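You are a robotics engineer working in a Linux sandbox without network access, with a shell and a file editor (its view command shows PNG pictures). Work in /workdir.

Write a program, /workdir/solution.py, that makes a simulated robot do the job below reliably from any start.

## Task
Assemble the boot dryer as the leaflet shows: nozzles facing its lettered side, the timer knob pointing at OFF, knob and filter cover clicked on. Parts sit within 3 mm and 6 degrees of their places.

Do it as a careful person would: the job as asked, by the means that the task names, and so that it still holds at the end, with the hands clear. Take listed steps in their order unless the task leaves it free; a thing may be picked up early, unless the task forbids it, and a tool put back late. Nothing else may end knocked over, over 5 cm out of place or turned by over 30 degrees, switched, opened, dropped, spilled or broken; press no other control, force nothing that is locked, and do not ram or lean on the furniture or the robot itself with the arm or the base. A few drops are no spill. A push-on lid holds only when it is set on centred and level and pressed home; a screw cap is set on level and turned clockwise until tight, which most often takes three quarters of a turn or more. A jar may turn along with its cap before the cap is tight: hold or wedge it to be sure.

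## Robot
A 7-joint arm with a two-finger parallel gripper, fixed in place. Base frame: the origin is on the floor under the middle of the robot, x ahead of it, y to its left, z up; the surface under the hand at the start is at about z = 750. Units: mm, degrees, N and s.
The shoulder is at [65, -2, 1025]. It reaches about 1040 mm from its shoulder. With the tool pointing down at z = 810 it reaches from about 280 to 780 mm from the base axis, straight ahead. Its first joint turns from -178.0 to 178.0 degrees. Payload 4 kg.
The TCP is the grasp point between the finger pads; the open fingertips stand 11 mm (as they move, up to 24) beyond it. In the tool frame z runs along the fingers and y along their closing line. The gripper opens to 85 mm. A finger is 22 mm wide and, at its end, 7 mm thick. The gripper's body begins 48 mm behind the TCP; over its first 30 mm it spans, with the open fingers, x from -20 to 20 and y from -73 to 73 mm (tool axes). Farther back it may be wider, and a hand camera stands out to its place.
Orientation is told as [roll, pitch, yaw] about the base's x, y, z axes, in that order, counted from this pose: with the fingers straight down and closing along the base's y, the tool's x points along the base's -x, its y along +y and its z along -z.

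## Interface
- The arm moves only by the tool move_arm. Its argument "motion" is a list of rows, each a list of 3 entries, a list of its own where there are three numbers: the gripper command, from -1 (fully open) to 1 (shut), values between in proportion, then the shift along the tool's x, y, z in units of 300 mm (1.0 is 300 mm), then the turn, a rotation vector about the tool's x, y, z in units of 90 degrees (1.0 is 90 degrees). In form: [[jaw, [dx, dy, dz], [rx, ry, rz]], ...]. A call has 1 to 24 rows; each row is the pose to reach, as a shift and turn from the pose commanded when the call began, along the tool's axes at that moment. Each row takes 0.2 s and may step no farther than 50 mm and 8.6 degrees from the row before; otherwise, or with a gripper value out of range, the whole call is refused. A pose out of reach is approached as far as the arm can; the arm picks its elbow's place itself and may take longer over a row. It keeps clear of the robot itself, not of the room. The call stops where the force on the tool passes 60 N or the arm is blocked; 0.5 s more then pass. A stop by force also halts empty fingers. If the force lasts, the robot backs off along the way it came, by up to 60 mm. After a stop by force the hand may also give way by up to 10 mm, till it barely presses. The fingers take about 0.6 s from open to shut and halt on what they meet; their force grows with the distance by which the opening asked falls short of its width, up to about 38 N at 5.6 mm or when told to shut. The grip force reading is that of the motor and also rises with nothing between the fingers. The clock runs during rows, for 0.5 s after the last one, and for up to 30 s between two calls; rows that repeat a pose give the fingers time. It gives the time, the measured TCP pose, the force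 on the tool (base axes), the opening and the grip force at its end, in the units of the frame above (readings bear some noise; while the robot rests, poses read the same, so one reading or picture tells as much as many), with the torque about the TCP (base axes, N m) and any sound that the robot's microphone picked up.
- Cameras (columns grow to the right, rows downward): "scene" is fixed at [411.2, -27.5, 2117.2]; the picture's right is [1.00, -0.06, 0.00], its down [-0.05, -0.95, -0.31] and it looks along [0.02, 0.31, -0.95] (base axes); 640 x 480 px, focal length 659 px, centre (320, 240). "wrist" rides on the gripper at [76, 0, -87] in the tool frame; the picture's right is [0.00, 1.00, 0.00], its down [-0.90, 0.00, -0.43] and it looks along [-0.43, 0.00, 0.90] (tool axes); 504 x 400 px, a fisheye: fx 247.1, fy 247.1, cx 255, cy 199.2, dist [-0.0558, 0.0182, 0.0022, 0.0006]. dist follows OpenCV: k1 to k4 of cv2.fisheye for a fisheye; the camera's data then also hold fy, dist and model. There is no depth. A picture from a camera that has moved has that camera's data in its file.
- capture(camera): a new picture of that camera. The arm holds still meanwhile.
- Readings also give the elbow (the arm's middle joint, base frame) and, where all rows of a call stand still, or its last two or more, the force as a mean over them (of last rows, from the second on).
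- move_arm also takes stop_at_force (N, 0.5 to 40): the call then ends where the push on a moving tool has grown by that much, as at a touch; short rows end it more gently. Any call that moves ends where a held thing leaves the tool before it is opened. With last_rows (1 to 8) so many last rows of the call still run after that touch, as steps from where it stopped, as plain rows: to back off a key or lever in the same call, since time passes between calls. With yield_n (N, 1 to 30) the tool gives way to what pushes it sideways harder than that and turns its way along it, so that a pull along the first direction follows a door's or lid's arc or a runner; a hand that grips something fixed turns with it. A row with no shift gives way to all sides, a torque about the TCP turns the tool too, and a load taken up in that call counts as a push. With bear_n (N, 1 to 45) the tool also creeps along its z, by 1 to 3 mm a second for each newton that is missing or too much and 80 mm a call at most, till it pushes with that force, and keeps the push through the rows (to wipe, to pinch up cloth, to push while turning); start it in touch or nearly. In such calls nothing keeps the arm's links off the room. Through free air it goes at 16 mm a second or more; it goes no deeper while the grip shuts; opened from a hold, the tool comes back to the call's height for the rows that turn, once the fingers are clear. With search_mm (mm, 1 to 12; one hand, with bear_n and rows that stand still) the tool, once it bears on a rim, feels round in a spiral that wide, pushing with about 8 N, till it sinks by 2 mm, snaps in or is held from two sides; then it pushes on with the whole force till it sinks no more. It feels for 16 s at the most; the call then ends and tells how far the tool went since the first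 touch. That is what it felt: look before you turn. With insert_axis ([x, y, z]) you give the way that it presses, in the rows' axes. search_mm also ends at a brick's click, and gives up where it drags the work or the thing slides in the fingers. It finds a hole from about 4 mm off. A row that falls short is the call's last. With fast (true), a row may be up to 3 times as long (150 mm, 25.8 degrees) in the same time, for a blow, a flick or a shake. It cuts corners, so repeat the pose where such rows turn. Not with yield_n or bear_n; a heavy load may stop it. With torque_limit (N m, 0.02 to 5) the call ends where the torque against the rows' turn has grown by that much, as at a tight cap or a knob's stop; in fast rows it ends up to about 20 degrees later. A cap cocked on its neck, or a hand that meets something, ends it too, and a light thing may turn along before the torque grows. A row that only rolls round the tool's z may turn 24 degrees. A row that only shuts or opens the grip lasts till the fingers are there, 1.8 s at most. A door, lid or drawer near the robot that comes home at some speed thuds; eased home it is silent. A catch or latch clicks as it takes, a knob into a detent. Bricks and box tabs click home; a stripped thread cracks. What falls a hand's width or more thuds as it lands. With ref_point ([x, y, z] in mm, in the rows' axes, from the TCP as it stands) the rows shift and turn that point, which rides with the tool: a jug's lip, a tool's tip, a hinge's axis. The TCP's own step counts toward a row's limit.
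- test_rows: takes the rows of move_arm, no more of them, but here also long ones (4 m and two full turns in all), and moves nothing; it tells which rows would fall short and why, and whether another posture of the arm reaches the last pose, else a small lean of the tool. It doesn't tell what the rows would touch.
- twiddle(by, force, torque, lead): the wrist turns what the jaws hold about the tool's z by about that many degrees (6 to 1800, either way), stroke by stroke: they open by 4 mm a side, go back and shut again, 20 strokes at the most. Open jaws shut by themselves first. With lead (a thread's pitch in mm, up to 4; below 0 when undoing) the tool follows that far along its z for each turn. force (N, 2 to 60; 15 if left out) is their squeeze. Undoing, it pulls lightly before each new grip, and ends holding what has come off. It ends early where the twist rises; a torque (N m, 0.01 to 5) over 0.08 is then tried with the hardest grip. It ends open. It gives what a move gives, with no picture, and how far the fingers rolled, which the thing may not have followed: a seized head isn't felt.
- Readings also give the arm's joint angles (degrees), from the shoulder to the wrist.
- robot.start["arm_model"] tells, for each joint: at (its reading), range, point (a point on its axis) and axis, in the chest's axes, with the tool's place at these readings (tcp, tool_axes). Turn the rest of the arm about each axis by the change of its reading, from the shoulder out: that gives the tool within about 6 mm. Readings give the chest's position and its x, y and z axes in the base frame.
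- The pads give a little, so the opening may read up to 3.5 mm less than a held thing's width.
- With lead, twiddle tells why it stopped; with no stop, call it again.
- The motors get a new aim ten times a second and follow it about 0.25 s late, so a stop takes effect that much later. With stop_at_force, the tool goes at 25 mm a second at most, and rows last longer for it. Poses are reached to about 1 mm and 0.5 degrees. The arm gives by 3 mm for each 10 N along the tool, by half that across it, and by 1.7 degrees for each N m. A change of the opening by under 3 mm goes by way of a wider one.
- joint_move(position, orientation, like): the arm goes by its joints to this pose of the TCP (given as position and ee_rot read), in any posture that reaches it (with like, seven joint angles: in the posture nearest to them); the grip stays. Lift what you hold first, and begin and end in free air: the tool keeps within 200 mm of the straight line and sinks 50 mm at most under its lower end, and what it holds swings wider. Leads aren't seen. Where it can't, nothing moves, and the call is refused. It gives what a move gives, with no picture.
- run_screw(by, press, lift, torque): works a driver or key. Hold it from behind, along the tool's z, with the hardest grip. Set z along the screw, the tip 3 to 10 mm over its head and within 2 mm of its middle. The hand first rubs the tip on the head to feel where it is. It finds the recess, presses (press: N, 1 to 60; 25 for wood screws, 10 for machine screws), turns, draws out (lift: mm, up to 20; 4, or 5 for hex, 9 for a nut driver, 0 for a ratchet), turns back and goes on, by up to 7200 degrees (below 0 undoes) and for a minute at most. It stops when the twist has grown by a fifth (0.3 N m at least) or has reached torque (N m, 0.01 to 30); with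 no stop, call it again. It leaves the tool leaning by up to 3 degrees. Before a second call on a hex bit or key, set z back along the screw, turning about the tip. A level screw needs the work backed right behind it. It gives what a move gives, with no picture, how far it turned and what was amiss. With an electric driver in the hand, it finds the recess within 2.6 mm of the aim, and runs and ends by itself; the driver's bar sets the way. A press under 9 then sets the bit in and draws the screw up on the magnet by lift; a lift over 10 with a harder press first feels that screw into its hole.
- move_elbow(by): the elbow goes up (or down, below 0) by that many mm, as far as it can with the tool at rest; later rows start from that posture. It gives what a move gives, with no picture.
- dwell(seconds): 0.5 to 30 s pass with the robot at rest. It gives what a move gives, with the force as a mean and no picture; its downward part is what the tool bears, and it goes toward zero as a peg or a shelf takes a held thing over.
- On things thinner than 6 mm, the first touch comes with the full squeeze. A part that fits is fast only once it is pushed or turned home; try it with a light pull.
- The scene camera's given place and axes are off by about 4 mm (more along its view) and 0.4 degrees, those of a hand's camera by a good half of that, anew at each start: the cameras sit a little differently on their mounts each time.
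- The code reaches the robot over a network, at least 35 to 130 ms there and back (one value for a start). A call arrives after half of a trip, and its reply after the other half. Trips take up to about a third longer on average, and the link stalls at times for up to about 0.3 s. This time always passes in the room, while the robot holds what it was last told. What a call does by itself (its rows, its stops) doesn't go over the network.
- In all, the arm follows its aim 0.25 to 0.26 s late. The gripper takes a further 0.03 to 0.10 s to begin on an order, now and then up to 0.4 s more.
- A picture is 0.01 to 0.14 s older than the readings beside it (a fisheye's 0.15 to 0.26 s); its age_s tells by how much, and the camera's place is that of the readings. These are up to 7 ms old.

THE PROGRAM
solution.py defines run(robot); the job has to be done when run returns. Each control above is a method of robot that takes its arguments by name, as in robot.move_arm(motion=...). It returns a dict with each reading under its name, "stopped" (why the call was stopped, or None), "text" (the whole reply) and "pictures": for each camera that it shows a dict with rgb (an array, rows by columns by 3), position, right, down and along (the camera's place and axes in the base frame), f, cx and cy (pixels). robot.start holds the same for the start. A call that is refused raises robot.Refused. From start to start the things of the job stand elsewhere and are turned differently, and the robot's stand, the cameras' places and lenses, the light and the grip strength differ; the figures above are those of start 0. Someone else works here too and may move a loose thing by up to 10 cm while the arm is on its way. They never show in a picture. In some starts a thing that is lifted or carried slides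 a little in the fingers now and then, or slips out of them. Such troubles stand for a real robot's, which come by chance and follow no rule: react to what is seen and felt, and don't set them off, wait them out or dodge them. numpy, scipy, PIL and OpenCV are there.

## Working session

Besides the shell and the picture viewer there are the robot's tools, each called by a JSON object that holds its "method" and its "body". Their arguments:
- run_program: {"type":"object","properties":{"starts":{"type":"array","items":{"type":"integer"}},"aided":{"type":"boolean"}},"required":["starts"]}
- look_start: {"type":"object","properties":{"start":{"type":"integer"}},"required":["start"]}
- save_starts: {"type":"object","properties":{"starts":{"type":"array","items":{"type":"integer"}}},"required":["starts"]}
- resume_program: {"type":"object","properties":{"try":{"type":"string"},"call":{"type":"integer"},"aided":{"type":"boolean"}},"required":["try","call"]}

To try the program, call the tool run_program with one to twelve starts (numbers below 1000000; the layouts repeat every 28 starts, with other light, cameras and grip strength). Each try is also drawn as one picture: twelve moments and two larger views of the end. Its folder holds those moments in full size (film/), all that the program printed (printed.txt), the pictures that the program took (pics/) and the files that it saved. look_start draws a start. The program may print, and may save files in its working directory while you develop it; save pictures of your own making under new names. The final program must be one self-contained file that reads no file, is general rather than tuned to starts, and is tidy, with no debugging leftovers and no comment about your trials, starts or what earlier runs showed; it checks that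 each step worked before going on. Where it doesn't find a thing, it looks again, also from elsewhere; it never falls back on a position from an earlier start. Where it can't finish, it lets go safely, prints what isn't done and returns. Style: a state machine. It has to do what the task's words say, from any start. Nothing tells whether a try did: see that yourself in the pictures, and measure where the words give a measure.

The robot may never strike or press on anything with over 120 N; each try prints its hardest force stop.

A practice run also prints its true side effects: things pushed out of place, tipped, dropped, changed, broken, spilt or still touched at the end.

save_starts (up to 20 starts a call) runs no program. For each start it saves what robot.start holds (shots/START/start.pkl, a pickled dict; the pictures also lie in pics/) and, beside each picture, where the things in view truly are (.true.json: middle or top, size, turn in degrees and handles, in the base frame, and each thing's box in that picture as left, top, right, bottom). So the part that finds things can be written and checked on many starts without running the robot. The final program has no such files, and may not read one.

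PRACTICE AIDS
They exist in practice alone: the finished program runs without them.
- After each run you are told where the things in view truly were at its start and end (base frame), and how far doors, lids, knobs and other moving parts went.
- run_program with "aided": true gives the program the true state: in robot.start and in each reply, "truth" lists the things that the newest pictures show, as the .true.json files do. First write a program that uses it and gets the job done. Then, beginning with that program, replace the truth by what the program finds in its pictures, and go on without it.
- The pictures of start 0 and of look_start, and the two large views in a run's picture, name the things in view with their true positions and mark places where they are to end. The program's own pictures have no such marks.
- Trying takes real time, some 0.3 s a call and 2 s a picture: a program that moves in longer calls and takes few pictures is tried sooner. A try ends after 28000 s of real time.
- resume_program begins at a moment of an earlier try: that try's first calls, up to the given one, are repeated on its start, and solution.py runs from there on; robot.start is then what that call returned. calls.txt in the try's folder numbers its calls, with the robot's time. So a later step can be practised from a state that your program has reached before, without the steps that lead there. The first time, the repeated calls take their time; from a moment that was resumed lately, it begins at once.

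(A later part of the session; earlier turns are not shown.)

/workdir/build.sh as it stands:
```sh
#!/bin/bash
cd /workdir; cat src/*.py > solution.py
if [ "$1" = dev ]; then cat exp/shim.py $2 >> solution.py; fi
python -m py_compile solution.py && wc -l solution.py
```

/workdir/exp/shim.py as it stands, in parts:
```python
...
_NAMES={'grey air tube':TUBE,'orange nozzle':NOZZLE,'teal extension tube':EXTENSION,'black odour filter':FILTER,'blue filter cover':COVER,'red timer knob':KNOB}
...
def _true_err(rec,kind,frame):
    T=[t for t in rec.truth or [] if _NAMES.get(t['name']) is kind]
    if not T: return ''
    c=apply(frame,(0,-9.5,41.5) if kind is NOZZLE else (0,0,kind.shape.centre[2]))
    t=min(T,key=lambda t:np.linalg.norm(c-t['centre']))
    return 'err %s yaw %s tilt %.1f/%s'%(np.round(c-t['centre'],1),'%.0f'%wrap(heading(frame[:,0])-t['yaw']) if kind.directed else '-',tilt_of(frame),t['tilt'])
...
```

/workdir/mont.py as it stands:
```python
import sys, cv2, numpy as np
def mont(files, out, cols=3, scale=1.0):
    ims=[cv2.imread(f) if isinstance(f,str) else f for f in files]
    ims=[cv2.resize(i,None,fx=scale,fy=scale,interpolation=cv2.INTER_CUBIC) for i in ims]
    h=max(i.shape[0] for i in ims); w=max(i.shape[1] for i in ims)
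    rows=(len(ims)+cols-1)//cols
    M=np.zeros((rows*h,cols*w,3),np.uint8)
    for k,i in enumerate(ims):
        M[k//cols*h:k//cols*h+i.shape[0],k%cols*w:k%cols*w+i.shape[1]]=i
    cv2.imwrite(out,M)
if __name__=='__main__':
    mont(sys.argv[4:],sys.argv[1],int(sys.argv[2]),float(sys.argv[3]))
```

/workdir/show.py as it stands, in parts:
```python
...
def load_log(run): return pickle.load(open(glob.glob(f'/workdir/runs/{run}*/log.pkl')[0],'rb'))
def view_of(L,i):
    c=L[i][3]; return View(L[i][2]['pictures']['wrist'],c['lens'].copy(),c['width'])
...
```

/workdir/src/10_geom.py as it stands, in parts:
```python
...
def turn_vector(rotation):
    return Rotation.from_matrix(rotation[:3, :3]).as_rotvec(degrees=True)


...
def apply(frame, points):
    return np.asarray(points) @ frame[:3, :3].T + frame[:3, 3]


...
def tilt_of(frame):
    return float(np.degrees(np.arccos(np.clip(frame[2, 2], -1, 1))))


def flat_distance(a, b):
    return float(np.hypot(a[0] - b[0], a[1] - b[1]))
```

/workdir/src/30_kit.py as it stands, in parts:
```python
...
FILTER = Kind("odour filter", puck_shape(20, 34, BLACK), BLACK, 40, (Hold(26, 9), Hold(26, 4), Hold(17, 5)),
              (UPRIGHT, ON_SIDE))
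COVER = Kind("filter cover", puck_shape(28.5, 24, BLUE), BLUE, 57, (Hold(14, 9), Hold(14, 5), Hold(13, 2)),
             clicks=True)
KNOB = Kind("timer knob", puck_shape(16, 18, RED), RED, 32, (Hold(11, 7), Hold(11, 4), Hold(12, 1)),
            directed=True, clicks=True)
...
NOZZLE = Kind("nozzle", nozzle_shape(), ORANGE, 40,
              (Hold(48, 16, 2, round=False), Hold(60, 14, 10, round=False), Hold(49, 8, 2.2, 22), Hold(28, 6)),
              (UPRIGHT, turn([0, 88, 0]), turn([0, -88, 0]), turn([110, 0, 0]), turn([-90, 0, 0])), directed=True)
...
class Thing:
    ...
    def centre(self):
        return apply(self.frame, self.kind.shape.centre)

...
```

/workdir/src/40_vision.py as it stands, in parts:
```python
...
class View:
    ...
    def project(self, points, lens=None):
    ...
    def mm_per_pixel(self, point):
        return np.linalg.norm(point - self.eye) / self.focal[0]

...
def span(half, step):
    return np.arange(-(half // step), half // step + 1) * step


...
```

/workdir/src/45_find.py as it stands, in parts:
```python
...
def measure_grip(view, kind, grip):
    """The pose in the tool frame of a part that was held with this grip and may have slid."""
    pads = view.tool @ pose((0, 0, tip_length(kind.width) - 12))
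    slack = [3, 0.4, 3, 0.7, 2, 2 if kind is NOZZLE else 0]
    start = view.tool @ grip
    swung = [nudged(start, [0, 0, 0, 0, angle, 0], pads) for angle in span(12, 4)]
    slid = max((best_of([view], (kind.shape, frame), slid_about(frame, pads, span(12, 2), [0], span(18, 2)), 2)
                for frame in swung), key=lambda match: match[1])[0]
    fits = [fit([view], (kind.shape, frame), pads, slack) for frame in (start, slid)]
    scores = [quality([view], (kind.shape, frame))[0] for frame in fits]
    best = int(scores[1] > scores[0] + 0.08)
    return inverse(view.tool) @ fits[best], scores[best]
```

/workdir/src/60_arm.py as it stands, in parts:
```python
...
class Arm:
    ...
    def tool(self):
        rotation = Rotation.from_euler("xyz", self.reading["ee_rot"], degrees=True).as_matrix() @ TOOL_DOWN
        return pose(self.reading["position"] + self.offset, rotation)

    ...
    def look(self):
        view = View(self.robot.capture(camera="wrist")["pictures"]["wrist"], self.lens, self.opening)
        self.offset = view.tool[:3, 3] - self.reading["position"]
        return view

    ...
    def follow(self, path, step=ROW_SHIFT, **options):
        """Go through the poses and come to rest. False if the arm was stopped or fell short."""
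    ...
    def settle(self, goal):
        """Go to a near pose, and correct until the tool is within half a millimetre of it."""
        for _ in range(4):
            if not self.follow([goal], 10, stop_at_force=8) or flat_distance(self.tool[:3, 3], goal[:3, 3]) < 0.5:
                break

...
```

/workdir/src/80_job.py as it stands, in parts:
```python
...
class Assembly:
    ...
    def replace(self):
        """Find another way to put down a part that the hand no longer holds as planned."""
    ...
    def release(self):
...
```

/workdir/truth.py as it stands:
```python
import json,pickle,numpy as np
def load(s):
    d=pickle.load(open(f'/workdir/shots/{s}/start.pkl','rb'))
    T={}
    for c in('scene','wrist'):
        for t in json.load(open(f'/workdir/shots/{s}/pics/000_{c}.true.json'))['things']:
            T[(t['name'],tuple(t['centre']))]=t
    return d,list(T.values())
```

```bash
cd /workdir && cat src/80_job.py exp/shim.py
```

```text
# ----------------------------------------------------------------------------
# The job, as a state machine. Each state is a method that returns the next state.
# ----------------------------------------------------------------------------

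TABLE_HEIGHT = 750.0
SURVEY_HEIGHT = 315.0           # of the TCP over the table; clears the leaflets
SURVEY_HALF = 520.0
CONVINCING, DOUBTFUL = 0.48, 0.27
AIM_TOLERANCE = 3.0
MOST_SETBACKS = 12              # for one seat


class State(Enum):
    UNFOLD = auto()
    FIND_BASE = auto()
    SURVEY = auto()
    CHOOSE = auto()
    SEARCH = auto()
    FIND_DRYER = auto()
    APPROACH = auto()
    GRASP = auto()
    CARRY = auto()
    ALIGN = auto()
    LOWER = auto()
    TURN = auto()
    RELEASE = auto()
    INSPECT = auto()
    REVIEW = auto()
    GIVE_UP = auto()
    WITHDRAW = auto()
    DONE = auto()


class Assembly:
    def __init__(self, robot):
        self.arm, self.scene = Arm(robot), Scene()
        self.reach = self.arm.reach
        self.move = None
        self.holding = False
        self.views = []
        self.hints = []
        self.setbacks = 0
        self.reviews = 0

    def run(self):
        state = State.UNFOLD
        while state is not State.DONE:
            try:
                state = getattr(self, state.name.lower())()
            except self.arm.robot.Refused as refusal:
                ending = state in (State.GIVE_UP, State.WITHDRAW)
                state = State.DONE if ending else self.setback(f"a call was refused: {refusal}", State.GIVE_UP)

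    # ---- helpers -----------------------------------------------------------

    def setback(self, what, then):
        print(f"Setback: {what}.")
        self.setbacks += 1
        return then if self.setbacks <= MOST_SETBACKS else State.GIVE_UP

    def planner(self):
        return Planner(self.reach, self.scene, self.move.part if self.holding else None)

    def travel(self, goal):
        opening = self.move.part.kind.width if self.holding else FULL_OPENING * (1 - self.arm.jaw) / 2
        path = self.planner().route(self.arm.tool, goal, opening, self.move.grip if self.holding else None)
        arrived = path is not None and self.arm.follow(path)
        if arrived:
            self.arm.raise_elbow()
        return arrived

    def look_at(self, target, distance, styles):
        views = []
        if not self.holding:
            self.arm.set_opening(FULL_OPENING)
        for tool in self.planner().viewpoints(target, distance, styles):
            if self.travel(tool):
                views.append(self.arm.look())
        return views

    def look_from_above(self, *polar):
        goal = self.reach.drawn_in(self.reach.from_polar(*polar))
        if not self.arm.follow(self.reach.sweep(self.arm.tool, goal)):
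            self.arm.jump(goal)
        return self.arm.look()

    def adopt(self, views, middle, half, rests):
        """Add missing parts that the views show; note doubtful ones as places to look at."""
        scene = self.scene
        for kind in (NOZZLE, COVER, EXTENSION, TUBE, FILTER, KNOB):
            if scene.missing(kind) <= 0:
                continue
            found = find_parts(views, kind, kind.rests[:rests], middle, half, scene.floor, scene.bodies(), 12)
            for score, part in sorted(found, key=lambda f: flat_distance(f[1].centre, middle) / 2000 - f[0]):
                if scene.missing(kind) > 0 and score > DOUBTFUL and scene.has_room_for(part):
                    if score > CONVINCING:
                        part.aim_known = kind is not KNOB
                        scene.loose.append(part)
                    else:
                        self.hints.append(part.centre)

    def lose(self, part, *places):
        self.scene.loose.remove(part)
        self.hints = [*places, part.centre]

    def parts_in_place(self, view, focus):
        """Check the loose parts around focus against a new picture, and forget those that have gone."""
        scene, unchanged = self.scene, True
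        for part in [part for part in scene.loose if flat_distance(part.centre, focus) < 190]:
            if self.holding and part is self.move.part:
                continue
            frame, score, seen = refit([view], part, scene.bodies(part) + self.held_bodies(view))
            if seen > 0.6 and score < DOUBTFUL:
                print(f"The {part.kind.name} is no longer where it was.")
                self.lose(part)
                unchanged = False
        return unchanged

    def held_bodies(self, view):
        return [(self.move.part.kind.shape, view.tool @ self.move.grip)] if self.holding else []

    def dryer_in_place(self, view, about=None):
        """Check the dryer against a new picture; with about, also refine its pose around that point."""
        scene = self.scene
        others = scene.bodies(self.move.part if self.holding else None)[1:] + self.held_bodies(view)
        pivot = scene.base if about is None else pose(about)
        frame = fit([view], scene.dryer, pivot, [3, 3, 0, 0, 0, 1], others)
        score, seen = quality([view], (scene.dryer[0], frame), others)
        if about is not None and score > CONVINCING:
            self.move.goal = frame @ inverse(scene.base) @ self.move.goal
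            scene.base = frame
        return score > CONVINCING if about is not None else score > DOUBTFUL or seen < 0.5

    def still_holding(self):
        if self.arm.opening > self.move.part.kind.width - 8:
            return True
        self.holding = False
        self.lose(self.move.part, np.r_[self.arm.tool[:2, 3], self.scene.floor])
        return False

    def dropped(self):
        return self.setback(f"the {self.move.part.kind.name} slipped out of the fingers", State.CHOOSE)

    def back_away(self, distance=WITHDRAWAL):
        self.arm.follow([self.reach.drawn_in(backed_off(self.arm.tool, distance))])

    def seated_pose(self, views, seat, others):
        """The pose of the part in a seat, or None if the views do not show it there."""
        kind, frame = seat.kind, self.scene.base @ seat.frame
        if kind is NOZZLE:
            frame = scan(views, kind.shape, turned_about(frame, frame[:3, 3], span(40, 5)), 0, 2, others)[0]
        frame = fit(views, (kind.shape, frame), frame, [0.6, 0.6, 0.6, 0.3, 0.3, 5 * (kind is NOZZLE)], others)
        score, seen = quality(views, (kind.shape, frame), others)
        if score < DOUBTFUL and seen > 0.5:
            return None
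        aims = [pointer_heading(view, frame) for view in views] if kind is KNOB else []
        aims = [wrap(aim + 90) for aim in aims if aim is not None]
        return frame @ pose(rotation=yawed(np.median(aims))) if aims else frame

    def verdict(self, views, seat):
        """Whether the seat holds its part the right way round; if not, the part counts as loose."""
        scene = self.scene
        frame = self.seated_pose(views, seat, scene.bodies())
        if frame is None:
            self.hints = [apply(scene.base, seat.frame[:3, 3])]
            return f"the {seat.kind.name} is not in its seat"
        askew = wrap(heading(frame[:, 0]) - heading(scene.base[:, 0]))
        if seat.kind.directed and abs(askew) > AIM_TOLERANCE:
            scene.loose.append(Thing(seat.kind, frame))
            return f"the {seat.kind.name} is turned by {askew:.0f} degrees"
        return None

    # ---- states ------------------------------------------------------------

    def unfold(self):
        """Rise above everything on the table and turn the camera outward."""
        arm = self.arm
        arm.look()
        arm.follow([shifted(arm.tool, max(TABLE_HEIGHT + SURVEY_HEIGHT + 60 - arm.tool[2, 3], 0) * UP)])
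        bearing = self.reach.polar(arm.tool)[0]
        for distance in (450, 400, 500):
            if arm.jump(self.reach.from_polar(bearing, distance, TABLE_HEIGHT + SURVEY_HEIGHT + 50, 0, 30)):
                break
        return State.FIND_BASE

    def find_base(self):
        bearing = self.reach.polar(self.arm.tool)[0]
        for outward, change in itertools.product((30, 45), (0, 35, -35, -70, 70, 105, -105)):
            view = self.look_from_above(np.clip(bearing + change, -165, 165), 450, TABLE_HEIGHT + SURVEY_HEIGHT + 30,
                                        0, outward)
            self.scene.base = find_base([view], TABLE_HEIGHT)
            if self.scene.base is not None:
                return State.SURVEY
        return self.setback("the base was not found", State.GIVE_UP)

    def survey(self):
        """Look all round the base, calibrate the camera on it, and map the table."""
        scene, lens = self.scene, self.arm.lens
        bearing, distance = self.reach.polar(scene.base @ pose(rotation=TOOL_DOWN))[:2]
        aside, height = np.degrees(220 / distance), scene.floor + SURVEY_HEIGHT
        views = [self.look_from_above(bearing + side * aside, reach, height, 0, outward, twist)
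                 for side, reach, outward, twist in (
                     (0, distance - 80, 15, 100), (1, distance - 120, 25, 0), (1.2, 330, 15, 0), (-1.2, 330, 15, 0),
                     (-1, distance - 120, 25, 0), (0, distance - 80, 15, -100), (0, distance - 150, 25, 0))]
        base = find_base(views[-1:], scene.floor)
        if base is None:
            return self.setback("the base is no longer where it was", State.FIND_BASE)

        def calibrate(frame, pictures):
            return fit(pictures, (BASE.shape, frame), frame, [20, 20, 10, 0, 0, 10], reaches=(5, 3, 2, 1.5, 1.5),
                       lens_slack=[3, 3, 3, 0.4, 0.4, 0.4, 0.5])

        scene.base = calibrate(base, views)
        scene.leaflet = find_leaflet([views[k] for k in (0, 1, 4, 5)], scene.base)
        scene.base = calibrate(scene.base, views + self.look_at(
            apply(scene.base, (0, 0, DECK_HEIGHT)), 230, ((0, 30, 0), (20, 10, 120), (-20, 10, -120))))
        if quality(views, scene.dryer)[0] < 0.6:
            lens[:] = 0
            return self.setback("the pictures of the base do not agree", State.SURVEY)
        self.adopt(views, scene.base[:3, 3], SURVEY_HALF, 1)
        scene.map_table(TableMap(views, scene.base[:3, 3], SURVEY_HALF, scene.floor, scene.bodies()[:2]))
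        return State.CHOOSE

    def choose(self):
        """Pick the next seat in the leaflet's order, and a part and a grasp for it."""
        scene, seats = self.scene, self.scene.open_seats()
        if not seats:
            return State.REVIEW
        kind = seats[0].kind
        parts = [part for part in scene.loose if part.kind is kind]
        if not parts or self.hints and any(scene.missing(other) > 0 for other in PART_KINDS):
            return State.SEARCH

        def remoteness(point):
            return flat_distance(point, self.reach.shoulder)

        def place(seat):
            return apply(scene.base, seat.frame[:3, 3])

        in_the_way = [part for part in parts if scene.on_deck(part.centre)]
        if in_the_way:
            parts, seat = in_the_way[:1], min(seats, key=lambda s: flat_distance(place(s), in_the_way[0].centre))
        else:
            parts, seat = sorted(parts, key=lambda p: -remoteness(p.centre)), max(seats, key=lambda s: remoteness(place(s)))
        self.move = plan_next(self.reach, scene, parts, [seat])
        if self.move is None:
            return self.setback(f"there is no way to take the {kind.name} to its place", State.GIVE_UP)
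        return State.APPROACH

    def search(self):
        """Look for missing parts: first where they were last seen, then all round the base."""
        scene = self.scene
        around = [apply(scene.base, yawed(angle) @ (radius, 0, 0))
                  for radius in (230, 430) for angle in range(0, 360, 45)]
        if self.hints:
            around.sort(key=lambda place: flat_distance(place, self.hints[0]))
        visited = []
        while any(scene.missing(kind) > 0 for kind in PART_KINDS) and (self.hints or around):
            target = np.r_[(self.hints or around).pop(0)[:2], scene.floor]
            if 200 < flat_distance(target, self.reach.shoulder) < 1000 and all(flat_distance(target, v) > 50 for v in visited):
                visited.append(target)
                views = self.look_at(target, 320, ((0, 25, 0), (15, 10, 100), (-15, 10, -100)))
                if views:
                    if not self.dryer_in_place(views[0]):
                        return State.FIND_DRYER
                    self.adopt(views, target, 260, None)
        self.hints = []
        kind = scene.open_seats()[0].kind
        if all(part.kind is not kind for part in scene.loose):
            return self.setback(f"the {kind.name} was not found", State.GIVE_UP)
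        return State.CHOOSE

    def find_dryer(self):
        scene = self.scene
        for distance, styles in ((380, ((0, 25, 0), (0, 15, 100))), (450, ((0, 35, 0), (0, 15, -100)))):
            views = self.look_at(apply(scene.base, (0, 0, DECK_HEIGHT)), distance, styles)
            frame = find_dryer(views, scene.dryer, [b for view in views for b in self.held_bodies(view)])
            if frame is not None:
                if self.holding and self.move.seat:
                    self.move.goal = frame @ inverse(scene.base) @ self.move.goal
                scene.base = frame
                return self.setback("the dryer had to be found again", State.CARRY if self.holding else State.CHOOSE)
        return self.setback("the dryer was not found again", State.GIVE_UP)

    def approach(self):
        """Go to just behind the grasp and check the part and its neighbours from there."""
        move, part, scene = self.move, self.move.part, self.scene
        self.arm.set_opening(move.opening)
        if not self.travel(self.planner().standoff(move.pick)):
            self.back_away()
            return self.setback(f"the way to the {part.kind.name} is blocked", State.CHOOSE)
        view = self.arm.look()
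        if not self.dryer_in_place(view):
            return State.FIND_DRYER
        if not self.parts_in_place(view, part.centre):
            return self.setback("things have moved", State.CHOOSE)
        planned, self.views = part.frame, [view]
        part.frame = refit(self.views, part, scene.bodies(part))[0]
        if part.kind is KNOB and part.upright:
            aim = pointer_heading(view, part.frame)
            if aim is None:
                scene.set_aside(part)
                self.hints = [scene.base[:3, 3]]
                return self.setback("this red thing has no pointer", State.CHOOSE)
            part.frame, part.aim_known = part.frame @ pose(rotation=yawed(aim + 90)), True
        change = inverse(planned) @ part.frame
        if np.linalg.norm(change[:3, 3]) > 5 or np.linalg.norm(turn_vector(change)) > 5:
            return State.CHOOSE
        return State.GRASP

    def grasp(self):
        arm, move, part = self.arm, self.move, self.move.part
        if not arm.follow([move.pick], 10, stop_at_force=6):
            self.scene.note_obstacle(arm.tool, move.opening)
            self.back_away()
            return self.setback(f"the fingers met something beside the {part.kind.name}", State.CHOOSE)
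        view = arm.look()
        others = self.scene.bodies(part)
        part.frame = refit(self.views + [view], part, others)[0]
        if quality([view], part.body, others)[0] < DOUBTFUL:
            self.back_away()
            self.lose(part)
            return self.setback(f"the {part.kind.name} is not between the fingers", State.CHOOSE)
        if np.linalg.norm(move.pick[:3, 3] - arm.tool[:3, 3]) > 1.2:
            arm.follow([move.pick], 3, stop_at_force=6)
        arm.grip(0)
        if abs(arm.opening - part.kind.width) > 5:
            arm.grip(move.opening)
            self.back_away()
            self.lose(part)
            return self.setback(f"the fingers did not close on the {part.kind.name} as they should", State.CHOOSE)
        grip = inverse(arm.tool) @ part.frame
        grip[1, 3] = move.grip[1, 3]
        move.grip, self.holding = grip, True
        in_its_seat = move.seat and np.linalg.norm(part.frame[:3, 3] - move.goal[:3, 3]) < 3 and part.upright
        return State.TURN if in_its_seat else State.CARRY

    def carry(self):
        arrived = self.travel(self.move.hover)
        if not self.still_holding():
            return self.dropped()
        if not arrived:
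            self.arm.follow([self.reach.drawn_in(shifted(self.arm.tool, 40 * UP))])
            return self.setback("the way to the place is blocked", State.CARRY)
        return State.ALIGN

    def align(self):
        """Measure the part in the hand and its place in one picture, and bring the one over the other."""
        arm, move, kind = self.arm, self.move, self.move.part.kind
        for _ in range(4):
            view = arm.look()
            move.grip = measure_grip(view, kind, move.grip)[0]
            if move.seat and not self.dryer_in_place(view, move.goal[:3, 3]):
                return State.FIND_DRYER
            if self.planner().place_cost(kind, move.release, move.seat) == NO_WAY:
                return self.replace()
            off = inverse(move.hover) @ arm.tool
            if np.linalg.norm(off[:3, 3]) < 2.5 and np.linalg.norm(turn_vector(off)) < 2.5:
                return State.LOWER
            arm.follow([move.hover])
            if not self.still_holding():
                return self.dropped()
        return State.LOWER

    def replace(self):
        """Find another way to put down a part that the hand no longer holds as planned."""
        move, planner = self.move, self.planner()
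        choices = [planner.seat_targets([move.seat])] if move.seat else []
        for targets in (*choices, *([(stopover.frame, None)] for stopover in planner.stopovers)):
            cost, tool, seat = planner.best_place(move.part.kind, move.grip, targets)
            if tool is not None:
                move.goal, move.seat = tool @ move.grip, seat
                return self.setback(f"the {move.part.kind.name} has shifted in the fingers", State.CARRY)
        return self.setback(f"the {move.part.kind.name} cannot be put down as it is held", State.GIVE_UP)

    def lower(self):
        """Feel the part down into its seat, or onto the table."""
        arm, move, kind, seat = self.arm, self.move, self.move.part.kind, self.move.seat
        end = shifted(move.release, (self.planner().let_go_height(kind, move.release, seat) or 0) * UP)
        arm.settle(shifted(move.release, (seat.hover if seat else 5) * UP))
        if not self.still_holding():
            return self.dropped()

        def remaining():
            return arm.tool[2, 3] - end[2, 3]

        arm.follow([shifted(end, -1.5 * UP)], 1.5, stop_at_force=5)
        if seat and remaining() > 3 + 2 * kind.clicks:
            arm.feel_down(8, 5)
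        if seat and kind.clicks and remaining() < 6:
            clicked = arm.heard("snap", "click")
            for force in (14, 20, 26):
                if not clicked:
                    arm.follow([shifted(arm.tool, -(0.3 * force + 1) * UP)], 1, stop_at_force=force - max(arm.push, 0))
                    clicked = arm.heard("snap", "click")
            home = clicked
        else:
            home = remaining() < 3
        if not self.still_holding():
            return self.dropped()
        if home or not seat:
            return State.RELEASE
        arm.follow([move.hover], 10)
        return self.setback(f"the {kind.name} did not go home", State.ALIGN) if self.still_holding() else self.dropped()

    def turn(self):
        """Turn a seated part about its axis to where it should point."""
        move = self.move
        angle = wrap(heading(move.goal[:, 0]) - heading(move.part.frame[:, 0]))
        steps = np.linspace(0, angle, int(abs(angle) / 3) + 2)[1:]
        self.arm.follow(turned_about(self.arm.tool, move.part.frame[:3, 3], steps), torque_limit=0.5)
        return State.RELEASE

    def release(self):
        arm, move = self.arm, self.move
        move.part.frame = arm.tool @ move.grip
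        arm.ease_off()
        arm.grip(move.part.kind.width + 12)
        self.holding = False
        self.back_away()
        return State.INSPECT

    def inspect(self):
        move, part, scene = self.move, self.move.part, self.scene
        view = self.arm.look()
        if move.seat is None:
            part.frame = move.goal
            part.frame = refit([view], part, scene.bodies(part))[0]
            self.setbacks += 1
            return State.CHOOSE if self.setbacks <= MOST_SETBACKS else State.GIVE_UP
        scene.loose.remove(part)
        fault = self.verdict([view], move.seat)
        if fault:
            return self.setback(fault, State.CHOOSE)
        scene.filled.append(move.seat)
        self.setbacks = 0
        print(f"Fitted: {part.kind.name} ({len(scene.filled)} of {len(SEATS)}).")
        return State.CHOOSE

    def review(self):
        """Look the finished dryer over from two sides."""
        scene = self.scene
        self.reviews += 1
        views = self.look_at(apply(scene.base, (0, 0, 130)), 280, ((0, 35, 0), (15, 15, 100), (-15, 15, -100)))
        if views and not self.dryer_in_place(views[0]):
            return State.FIND_DRYER
        for seat in reversed(SEATS):
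            if seat.kind in (NOZZLE, KNOB, COVER):
                scene.filled.remove(seat)
                fault = self.verdict(views, seat)
                if fault:
                    return self.setback(fault, State.CHOOSE if self.reviews < 4 else State.GIVE_UP)
                scene.filled.append(seat)
        print("The boot dryer is assembled.")
        return State.WITHDRAW

    def give_up(self):
        """Set down what the hand holds, and tell what is left."""
        arm, scene = self.arm, self.scene
        if self.holding:
            spots = self.planner().spots
            if spots:
                self.travel(self.reach.drawn_in(pose((*spots[0][:2], scene.floor + 150), arm.tool[:3, :3])))
            arm.follow([shifted(arm.tool, (scene.floor - arm.tool[2, 3]) * UP)], 3, stop_at_force=4)
            arm.ease_off()
            arm.grip(self.move.part.kind.width + 12)
            self.holding = False
            self.back_away()
        print("Not done: " + ", ".join(seat.kind.name for seat in SEATS if seat not in scene.filled) + ".")
        return State.WITHDRAW

    def withdraw(self):
        if self.scene.base is not None:
            bearing = heading(self.scene.base[:3, 3] - self.reach.shoulder)
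            self.travel(self.reach.from_polar(bearing, 380, self.scene.floor + SURVEY_HEIGHT + 50, 0, 20))
        return State.DONE


def run(robot):
    Assembly(robot).run()


# ---- development shim ----
import pickle as _pk, time as _time, traceback as _tb
_NAMES={'grey air tube':TUBE,'orange nozzle':NOZZLE,'teal extension tube':EXTENSION,'black odour filter':FILTER,'blue filter cover':COVER,'red timer knob':KNOB}
class _Rec:
    def __init__(s,robot):
        s._r=robot; s.start=robot.start; s.Refused=robot.Refused; s.log=[('start',None,robot.start,None)]; s.job=None; s.truth=None; s.state=None
    def __getattr__(s,name):
        def call(**kw):
            r=getattr(s._r,name)(**kw); j=s.job
            ctx=dict(state=s.state)
            if name=='capture':
                s.truth=r.get('truth')
                ctx.update(lens=j.arm.lens.copy(),width=j.arm.opening,base=j.scene.base,leaflet=j.scene.leaflet,filled=[SEATS.index(x) for x in j.scene.filled],loose=[(PART_KINDS.index(p.kind),p.frame) for p in j.scene.loose],holding=j.holding,
                           move=j.move and dict(kind=PART_KINDS.index(j.move.part.kind),frame=j.move.part.frame,grip=j.move.grip,goal=j.move.goal,seat=j.move.seat and SEATS.index(j.move.seat)))
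            else:
                extra=[l for l in r['text'].split('\n') if l.split(':')[0] not in('clock','position','ee_rot','wrist_force','wrist_torque','width','gripper_force','joint angles','elbow','chest position','chest axes','mean force') and not l.startswith('joints allow') and l.strip()]
                if extra or r['stopped'] or name!='move_arm' or s.state in('lower','turn'):
                    m=j.move
                    print('      #%d'%len(s.log),name,{k:v for k,v in kw.items() if k in('stop_at_force','bear_n')},'t%.0f'%r['clock'],'F',r['wrist_force'],'w',r['width'],extra or r['stopped'] or '',
                          np.round(r['position']+j.arm.offset-m.release[:3,3],1) if m and s.state=='lower' else '')
            s.log.append((name,kw,r,ctx)); return r
        return call
def _true_err(rec,kind,frame):
    T=[t for t in rec.truth or [] if _NAMES.get(t['name']) is kind]
    if not T: return ''
    c=apply(frame,(0,-9.5,41.5) if kind is NOZZLE else (0,0,kind.shape.centre[2]))
    t=min(T,key=lambda t:np.linalg.norm(c-t['centre']))
    return 'err %s yaw %s tilt %.1f/%s'%(np.round(c-t['centre'],1),'%.0f'%wrap(heading(frame[:,0])-t['yaw']) if kind.directed else '-',tilt_of(frame),t['tilt'])
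def run(robot):
    np.set_printoptions(suppress=True,linewidth=200)
    rec=_Rec(robot); job=rec.job=Assembly(rec); G=globals()
    def traced(name):
        f=getattr(job,name)
        def g():
            rec.state=name; t=_time.process_time(); r=f(); dt=_time.process_time()-t; m=job.move
            if name=='survey': print('   lens',job.arm.lens.round(2),'base',job.scene.base[:3,3].round(1),round(heading(job.scene.base[:,0]),1),'leaflet',job.scene.leaflet is not None,'parts',len(job.scene.loose),'spots',len(job.scene.free_spots),'clutter',len(job.scene.clutter))
            if name=='choose' and r is State.APPROACH: print('   plan',m.part.kind.name,m.part.centre.round(),'tilt %.0f'%tilt_of(m.part.frame),'->',m.seat.at if m.seat else m.goal[:3,3].round(),'cost %.1f lean %.0f/%.0f'%(m.cost,180-tilt_of(m.pick),180-tilt_of(m.release)),'open',m.opening,'#%d'%len(rec.log))
            if dt>6 or name in('search','find_dryer','give_up','turn','review'): print('   ',name,'->',r.name,'%.0fs cpu'%dt,'#%d'%len(rec.log))
            return r
        setattr(job,name,g)
    for st in State:
        if st is not State.DONE: traced(st.name.lower())
    mg=measure_grip
    def _mg(view,kind,grip):
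        r=mg(view,kind,grip); pads=pose((0,0,tip_length(kind.width)-12)); d=inverse(pads)@r[0]@inverse(grip)@pads
        print('      grip',d[:3,3].round(1),turn_vector(d).round(1),'q %.2f'%r[1],_true_err(rec,kind,view.tool@r[0]),'| prior',_true_err(rec,kind,view.tool@grip),'#%d'%(len(rec.log)-1)); return r
    G['measure_grip']=_mg
    try: job.run()
    except Exception: _tb.print_exc(); print(_tb.format_exc())
    finally:
        G['measure_grip']=mg
        _pk.dump(rec.log,open('log.pkl','wb'))
    print('clock',job.arm.reading['clock'],'cpu %.0f'%_time.process_time())
```

```bash
cd /workdir && cat show.py t6.py lib.py
```

```text
from lib import *
def load_log(run): return pickle.load(open(glob.glob(f'/workdir/runs/{run}*/log.pkl')[0],'rb'))
def view_of(L,i):
    c=L[i][3]; return View(L[i][2]['pictures']['wrist'],c['lens'].copy(),c['width'])
def scene_at(L,i):
    c=L[i][3]; sc=Scene(c['base'],c['leaflet'],[Thing(PART_KINDS[k],f) for k,f in c['loose']],[SEATS[k] for k in c['filled']]); return sc
if __name__=='__main__':
    L=load_log(sys.argv[1]); ims=[]; raw='raw' in sys.argv; crop='crop' in sys.argv
    for i in [int(a) for a in sys.argv[2:] if a.isdigit()]:
        while L[i][0]!='capture': i-=1
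        v=view_of(L,i); c=L[i][3]; sc=scene_at(L,i); B=[]
        if c['base'] is not None and not raw:
            m=c['move']; B=[b for b in sc.bodies() if not(c['holding'] and np.array_equal(b[1],m['frame']))]
            if c['holding']: B.append((PART_KINDS[m['kind']].shape,v.tool@m['grip']))
        im=draw(v,B,B); im=im[150:760,260:760] if crop else cv2.resize(im,None,fx=.6,fy=.6,interpolation=cv2.INTER_AREA)
        cv2.putText(im,f"{i} {c['state']}",(5,20),0,.7,(0,255,255),2); ims.append(im)
    mont(ims,'/workdir/v/a.png',min(len(ims),4 if crop else 3),.9 if crop else 1)
from lib import *
from truth import load
np.set_printoptions(suppress=True,linewidth=200)
def scene_of(s):
    d,T=load(s); sc=Scene(); R=Reach(d)
    b=[t for t in T if 'base' in t['name']][0]; sc.base=pose([*b['centre'][:2],750],yawed(b['yaw']))
    for t in T:
        k=NAMES.get(t['name'])
        if k in PART_KINDS:
            f=pose([*t['centre'][:2],750],yawed(t['yaw']))
            sc.loose.append(Thing(k,f@pose([0,9.5,0]) if k is NOZZLE else f))
    az=heading(sc.base[:3,3]-R.shoulder); sc.leaflet=pose(sc.base[:3,3],yawed(az-90))@pose([0,290,0])
    for p in sc.loose:
        while np.linalg.norm(apply(sc.leaflet,LEAFLET.shape.cloud)[:,:2]-p.frame[:2,3],axis=1).min()<45: sc.leaflet=sc.leaflet@pose([0,10,0])
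    sc.free_spots=[p.frame[:3,3].copy() for p in sc.loose]
    return sc,R
if __name__=='__main__':
  for s in map(int,sys.argv[1:]):
    sc,R=scene_of(s); t=time.time(); line=''; tool=R.from_polar(heading(sc.base[:3,3]-R.shoulder),450,1060,0,25,0)
    while sc.open_seats() and len(line)<300:
        seats=sc.open_seats(); kind=seats[0].kind
        seats=[max(seats,key=lambda q:flat_distance(apply(sc.base,q.frame[:3,3]),R.shoulder))]
        parts=sorted([p for p in sc.loose if p.kind is kind],key=lambda p:-flat_distance(p.centre,R.shoulder))
        if not parts: sc.filled.append(seats[0]); line+=' ?'; continue
        m=plan_next(R,sc,parts,seats)
        if not m: line+=' FAIL-'+kind.name; sc.loose.remove(parts[0]); sc.filled.append(seats[0]); continue
        p=m.part; P=Planner(R,sc,p)
        r1=Planner(R,sc).route(tool,P.standoff(m.pick),m.opening); r2=P.route(m.pick,shifted(m.release,UP*((m.seat.hover if m.seat else 0)+LOOK_HEIGHT)),kind.width,m.grip)
        line+=' %s%s:%.1f/%d'%(kind.name.split()[-1][:3],'' if m.seat else '(STAGE)',m.cost,180-tilt_of(m.pick))+('' if r1 else '!R1')+('' if r2 else '!R2')
        tool=P.standoff(m.release)
        if m.seat: sc.loose.remove(p); sc.filled.append(m.seat)
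        else: p.frame=m.release@m.grip
    print(s,line,'%.0fs'%(time.time()-t),flush=True)
import glob,pickle,time,sys
for f in sorted(glob.glob('/workdir/src/[1-7]*.py')): exec(compile(open(f).read(),f,'exec'))
from mont import mont
NAMES={'grey air tube':TUBE,'orange nozzle':NOZZLE,'teal extension tube':EXTENSION,'black odour filter':FILTER,'blue filter cover':COVER,'red timer knob':KNOB,'boot dryer base':BASE,'leaflet':LEAFLET}
def draw(v,bodies,others=(),z=2):
    im=cv2.resize(np.clip(v.rgb[:,:,::-1],0,255).astype(np.uint8),None,fx=z,fy=z,interpolation=cv2.INTER_CUBIC)
    for body in bodies:
      for o in outlines([v],body,[b for b in others if b[1] is not body[1]]):
        e=o.edges(1.5)
        for q,k in zip(o.pixels,e): cv2.circle(im,tuple(np.round((q+.5)*z-.5).astype(int)),1,(0,255,0) if abs(k)<1 else (255,0,255),-1)
    return im
```

```bash
cd /workdir && python - <<'E'
import re
p='src/60_arm.py'; s=open(p).read()
s=s.replace('''        """Go to a near pose, and correct until the tool is within half a millimetre of it."""
        for _ in range(4):
            if not self.follow([goal], 10, stop_at_force=8) or flat_distance(self.tool[:3, 3], goal[:3, 3]) < 0.5:''','''        """Go to a near pose, and correct until the tool is well within a millimetre of it."""
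        for _ in range(3):
            if not self.follow([goal], 10, stop_at_force=8) or flat_distance(self.tool[:3, 3], goal[:3, 3]) < 0.8:''')
open(p,'w').write(s)
E
./build.sh dev
```

```text
1886 solution.py
```

{"method": "run_program", "body": {"starts": [2], "aided": true}}

```text
start 2: the program ran to its end; ended at 180 s after 76 calls; force stops 0; side effects: none; picture: runs/013_start2/film.png
truly, at the start (base frame, mm): boot dryer base middle [535.0, 266.0, 787.0], turned -129.0 degrees; grey air tube middle [384.0, 340.0, 798.0], turned 48.0 degrees; orange nozzle middle [216.0, 276.0, 792.0], turned 150.0 degrees; grey air tube middle [718.0, 184.0, 798.0], turned 96.0 degrees; orange nozzle middle [601.0, -3.0, 792.0], turned 34.0 degrees; grey air tube middle [209.0, 425.0, 798.0], turned -127.0 degrees; teal extension tube middle [292.0, 565.0, 783.0], turned -5.0 degrees; orange nozzle middle [365.0, 446.0, 792.0], turned -179.0 degrees; grey air tube middle [743.0, 93.0, 798.0], turned -15.0 degrees; teal extension tube middle [825.0, 164.0, 783.0], turned -91.0 degrees; orange nozzle middle [631.0, 112.0, 792.0], turned 137.0 degrees; black odour filter middle [367.0, 180.0, 767.0], turned -44.0 degrees; blue filter cover middle [497.0, 45.0, 762.0], turned 9.0 degrees; red timer knob middle [424.0, 106.0, 759.0], turned -62.0 degrees
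truly, at the end (base frame, mm): boot dryer base middle [535.0, 266.0, 787.0], turned -129.0 degrees; grey air tube middle [384.0, 340.0, 798.0], turned 48.0 degrees; orange nozzle middle [216.0, 276.0, 792.0], turned 150.0 degrees; grey air tube middle [718.0, 184.0, 798.0], turned 96.0 degrees; orange nozzle middle [601.0, -3.0, 792.0], turned 34.0 degrees; grey air tube middle [209.0, 425.0, 798.0], turned -127.0 degrees; teal extension tube middle [292.0, 565.0, 783.0], turned -5.0 degrees; orange nozzle middle [365.0, 446.0, 792.0], turned -179.0 degrees; grey air tube middle [743.0, 93.0, 798.0], turned -15.0 degrees; teal extension tube middle [825.0, 164.0, 783.0], turned -91.0 degrees; orange nozzle middle [631.0, 112.0, 792.0], turned 137.0 degrees; blue filter cover middle [563.0, 243.0, 828.0], turned -45.0 degrees; red timer knob middle [134.0, 384.0, 759.0], turned -129.0 degrees
ilt 0.2/0 #37
      #38 move_arm {'stop_at_force': 8} t93 F [0.3, 0.2, -0.3] w 39.7  [ 0.6  0.5 27.1]
      #39 move_arm {'stop_at_force': 5} t95 F [-1.3, -0.1, -0.2] w 39.7 ["stopped in row 9: the force on the tool changed by as much as was asked; the commanded pose now lies on the row's line, as far along as the tool got"] [ 0.9  0.  20.7]
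      #40 move_arm {'bear_n': 8} t98 F [-1.3, 0.5, 0.5] w 39.7 ['the tool went since the first touch: [-1.7, -0.2, -18.2]', 'stopped in row 4: it sank and bears again, or is held from two sides; the commanded pose is now the measured one'] [-0.9 -0.3  2.5]
Fitted: odour filter (1 of 13).
   plan filter cover [497.  46. 761.] tilt 0 -> (0, 36) cost 1.0 lean 0/0 open 81 #44
      grip [0.2 0.  0.4] [-0.  -1.6 -0. ] q 0.50 err [-0.   1.6 -1.8] yaw - tilt 1.5/0 | prior err [-0.   1.7 -1.4] yaw - tilt 0.1/0 #50
      #51 move_arm {'stop_at_force': 8} t120 F [-0.6, -0.7, -0.2] w 56.4  [-0.7  1.6 24.8]
      #52 move_arm {'stop_at_force': 8} t121 F [-0.1, -0.5, 0.2] w 56.4  [-0.6  0.5 26. ]
      #53 move_arm {'stop_at_force': 5} t124 F [-0.4, -0.1, 0.7] w 56.4 ["stopped in row 14: the force on the tool changed by as much as was asked; the commanded pose now lies on the row's line, as far along as the tool got"] [ 0.4 -0.2  9. ]
      #54 move_arm {'bear_n': 8} t129 F [0.4, -0.7, 0.7] w 56.0 ['the tool went since the first touch: [-1.1, 0.9, -8.4]', 'heard: snap', 'stopped in row 4: it sank and bears again, or is held from two sides; the commanded pose is now the measured one'] [-0.4  0.8  0.4]
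Fitted: filter cover (2 of 13).
   plan timer knob [424. 107. 757.] tilt 0 -> (0, -40) cost 1.0 lean 0/0 open 56 #58
   plan timer knob [424. 106. 757.] tilt 0 -> (0, -40) cost 0.9 lean 0/0 open 56 #61
      grip [0.  0.  0.3] [ 0.1 -2.4  0. ] q 0.54 err [-1.8  0.8 -3.3] yaw -0 tilt 2.7/0 | prior err [-1.4  0.7 -3. ] yaw -0 tilt 0.3/0 #68
      grip [ 5.9 -0.1 -2.4] [ -0.  -15.8   0. ] q 0.66 err [ 2.1  0.4 -0.2] yaw 1 tilt 15.9/2 | prior err [-0.8  0.7 -3.2] yaw -0 tilt 0.1/2 #70
Setback: the timer knob cannot be put down as it is held.
      #73 move_arm {'stop_at_force': 4} t172 F [0.1, 0.2, 0.9] w 30.7 ["stopped in row 19: the force on the tool changed by as much as was asked; the commanded pose now lies on the row's line, as far along as the tool got"] 
Not done: timer knob, air tube, air tube, air tube, air tube, extension tube, extension tube, nozzle, nozzle, nozzle, nozzle.
    give_up -> WITHDRAW 0s cpu #76
clock 179.7 cpu 21
```

```bash
cd /workdir && python show.py 013 68 70 crop && cp v/a.png v/b.png && python show.py 013 68 70 crop raw && python mont.py v/c.png 1 1 v/b.png v/a.png
```

```text
(no output)
```

View /workdir/v/c.png

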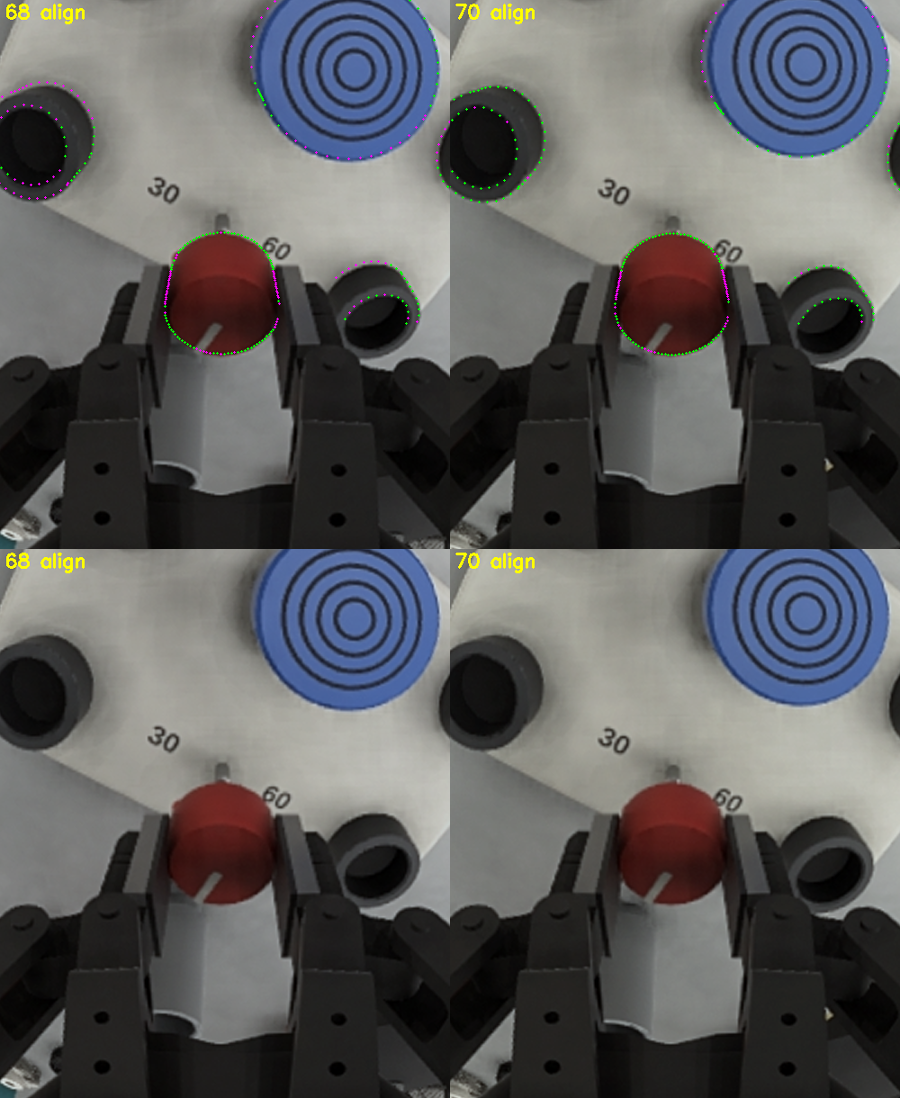

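```bash
cd /workdir && python - <<'E'
from show import *
L=load_log('013')
for i,e in enumerate(L):
    if e[0]=='capture' and i>55: print(i,e[3]['state'],[t for t in e[2]['truth'] if 'knob' in t['name']])
ims=[]
for i in (58,61,64,68):
    while L[i][0]!='capture': i-=1
    v=view_of(L,i); c=L[i][3]; m=c['move']
    f=v.tool@m['grip'] if c['holding'] else [f for k,f in c['loose'] if k==2][0]
    p=v.project(apply(f,(0,0,9))).round().astype(int); r=int(26/v.mm_per_pixel(f[:3,3]))+2
    im=np.clip(v.rgb[p[1]-r:p[1]+r,p[0]-r:p[0]+r,::-1]*1.4,0,255).astype(np.uint8)
    ims.append(cv2.resize(im,(450,450),interpolation=cv2.INTER_CUBIC))
mont(ims,'v/a.png',4,1)
E
```

```text
57 inspect [{'name': 'red timer knob', 'centre': [424.0, 106.0, 759.0], 'size': [32.0, 32.0, 19.0], 'yaw': -62.0, 'tilt': 0, 'foot_top_z': [750.0, 769.0]}]
60 approach [{'name': 'red timer knob', 'centre': [424.0, 106.0, 759.0], 'size': [32.0, 32.0, 19.0], 'yaw': -62.0, 'tilt': 0, 'foot_top_z': [750.0, 769.0]}]
62 approach [{'name': 'red timer knob', 'centre': [424.0, 106.0, 759.0], 'size': [32.0, 32.0, 19.0], 'yaw': -62.0, 'tilt': 0, 'foot_top_z': [750.0, 769.0]}]
64 grasp [{'name': 'red timer knob', 'centre': [424.0, 106.0, 759.0], 'size': [32.0, 32.0, 19.0], 'yaw': -62.0, 'tilt': 0, 'foot_top_z': [750.0, 769.0]}]
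68 align [{'name': 'red timer knob', 'centre': [507.0, 291.0, 860.0], 'size': [32.0, 32.0, 19.0], 'yaw': -129.0, 'tilt': 0, 'foot_top_z': [851.0, 870.0]}]
70 align [{'name': 'red timer knob', 'centre': [504.0, 292.0, 858.0], 'size': [32.0, 32.0, 19.0], 'yaw': -129.0, 'tilt': 2, 'foot_top_z': [848.0, 869.0]}]
```

View /workdir/v/a.png

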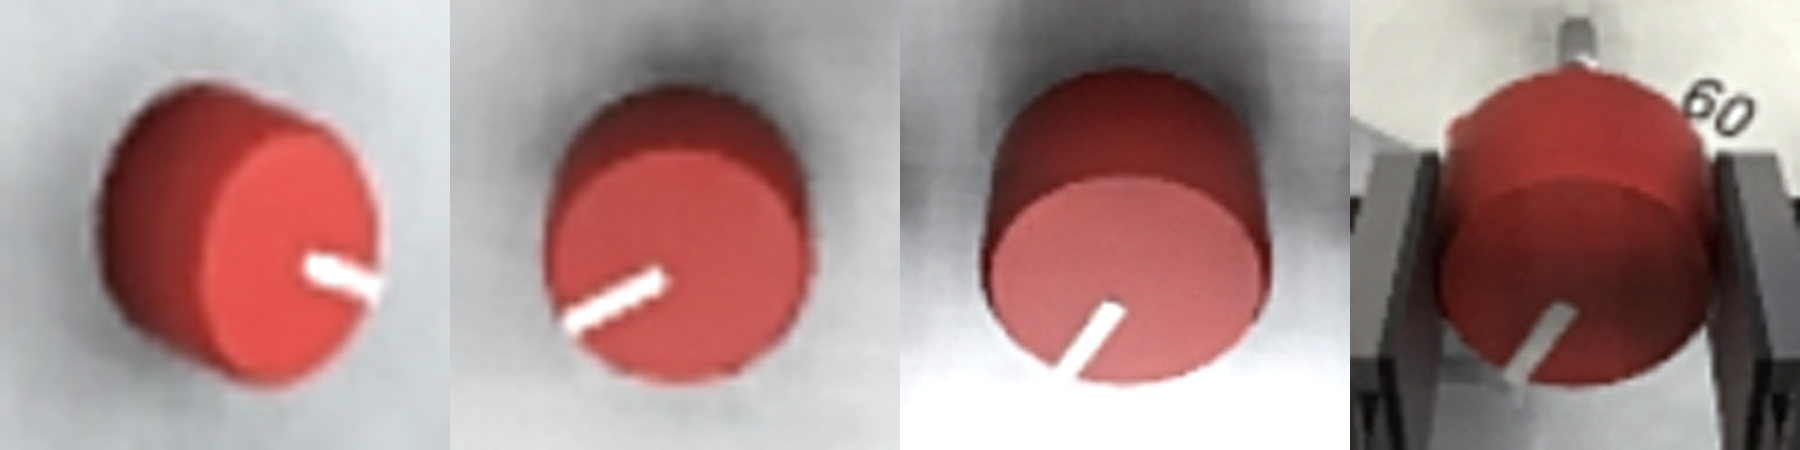

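```bash
cd /workdir && python - <<'E'
p='src/45_find.py'; s=open(p).read()
s=s.replace('for angle in span(12, 4)]','for angle in span(12 * (kind not in (KNOB, COVER, FILTER)), 4)]')
s=s.replace("slack = [3, 0.4, 3, 0.7, 2, 2 if kind is NOZZLE else 0]","slack = [3, 0.4, 3, 0.7, 0.5 if kind in (KNOB, COVER, FILTER) else 2, 2 if kind is NOZZLE else 0]")
open(p,'w').write(s)
p='src/80_job.py'; s=open(p).read()
s=s.replace("        move.grip, self.holding = grip, True\n","        move.grip, self.holding = grip, True\n        self.views = [arm.look()]\n")
open(p,'w').write(s)
p='exp/shim.py'; s=open(p).read()
old=s[s.index("                extra=[l for l in"):s.index("            s.log.append((name,kw,r,ctx))")]
new='''                extra=[l for l in r['text'].split('\\n') if l.split(':')[0] not in('clock','position','ee_rot','wrist_force','wrist_torque','width','gripper_force','joint angles','elbow','chest position','chest axes','mean force') and not l.startswith('joints allow') and l.strip()]
                extra=[l.split(';')[0].replace('the force on the tool changed by as much as was asked','touch').replace('the tool went since the first touch','went').replace('it sank and bears again, or is held from two sides','sank').replace('stopped in row','stop') for l in extra]
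                m=j.move; ctx.update(aim=m and m.release,offset=j.arm.offset)
                if extra or r['stopped'] or name not in('move_arm','joint_move'):
                    print('      #%d'%len(s.log),s.state,name if name!='move_arm' else '',*[k[0]+'%.0f'%v for k,v in kw.items() if k in('stop_at_force','bear_n')],'Fz%.0f'%r['wrist_force'][2],*extra,
                          np.round(r['position']+j.arm.offset-m.release[:3,3],1) if m and s.state=='lower' else '')
'''
s=s.replace(old,new)
old=s[s.index("        print('      grip'"):s.index("    G['measure_grip']=_mg")]
new='''        T=[t for t in rec.truth or [] if _NAMES.get(t['name']) is kind]; cen=(0,-9.5,41.5) if kind is NOZZLE else (0,0,kind.shape.centre[2]); c=apply(view.tool@grip,cen)
        t=min(T,key=lambda t:np.linalg.norm(c-t['centre'])) if T else None
        if np.abs(d[:3,3]).max()>1.5 or np.abs(turn_vector(d)).max()>2.5 or r[1]<0.4 or t and (np.linalg.norm(c-t['centre'])>4.5 or abs(tilt_of(view.tool@grip)-t['tilt'])>2.5):
            print('      grip',d[:3,3].round(1),turn_vector(d).round(1),'q %.2f'%r[1],_true_err(rec,kind,view.tool@r[0]),'| prior',_true_err(rec,kind,view.tool@grip),'#%d'%(len(rec.log)-1))
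        return r
'''
s=s.replace(old,new)
open(p,'w').write(s)
E
./build.sh dev
```

```text
1892 solution.py
```

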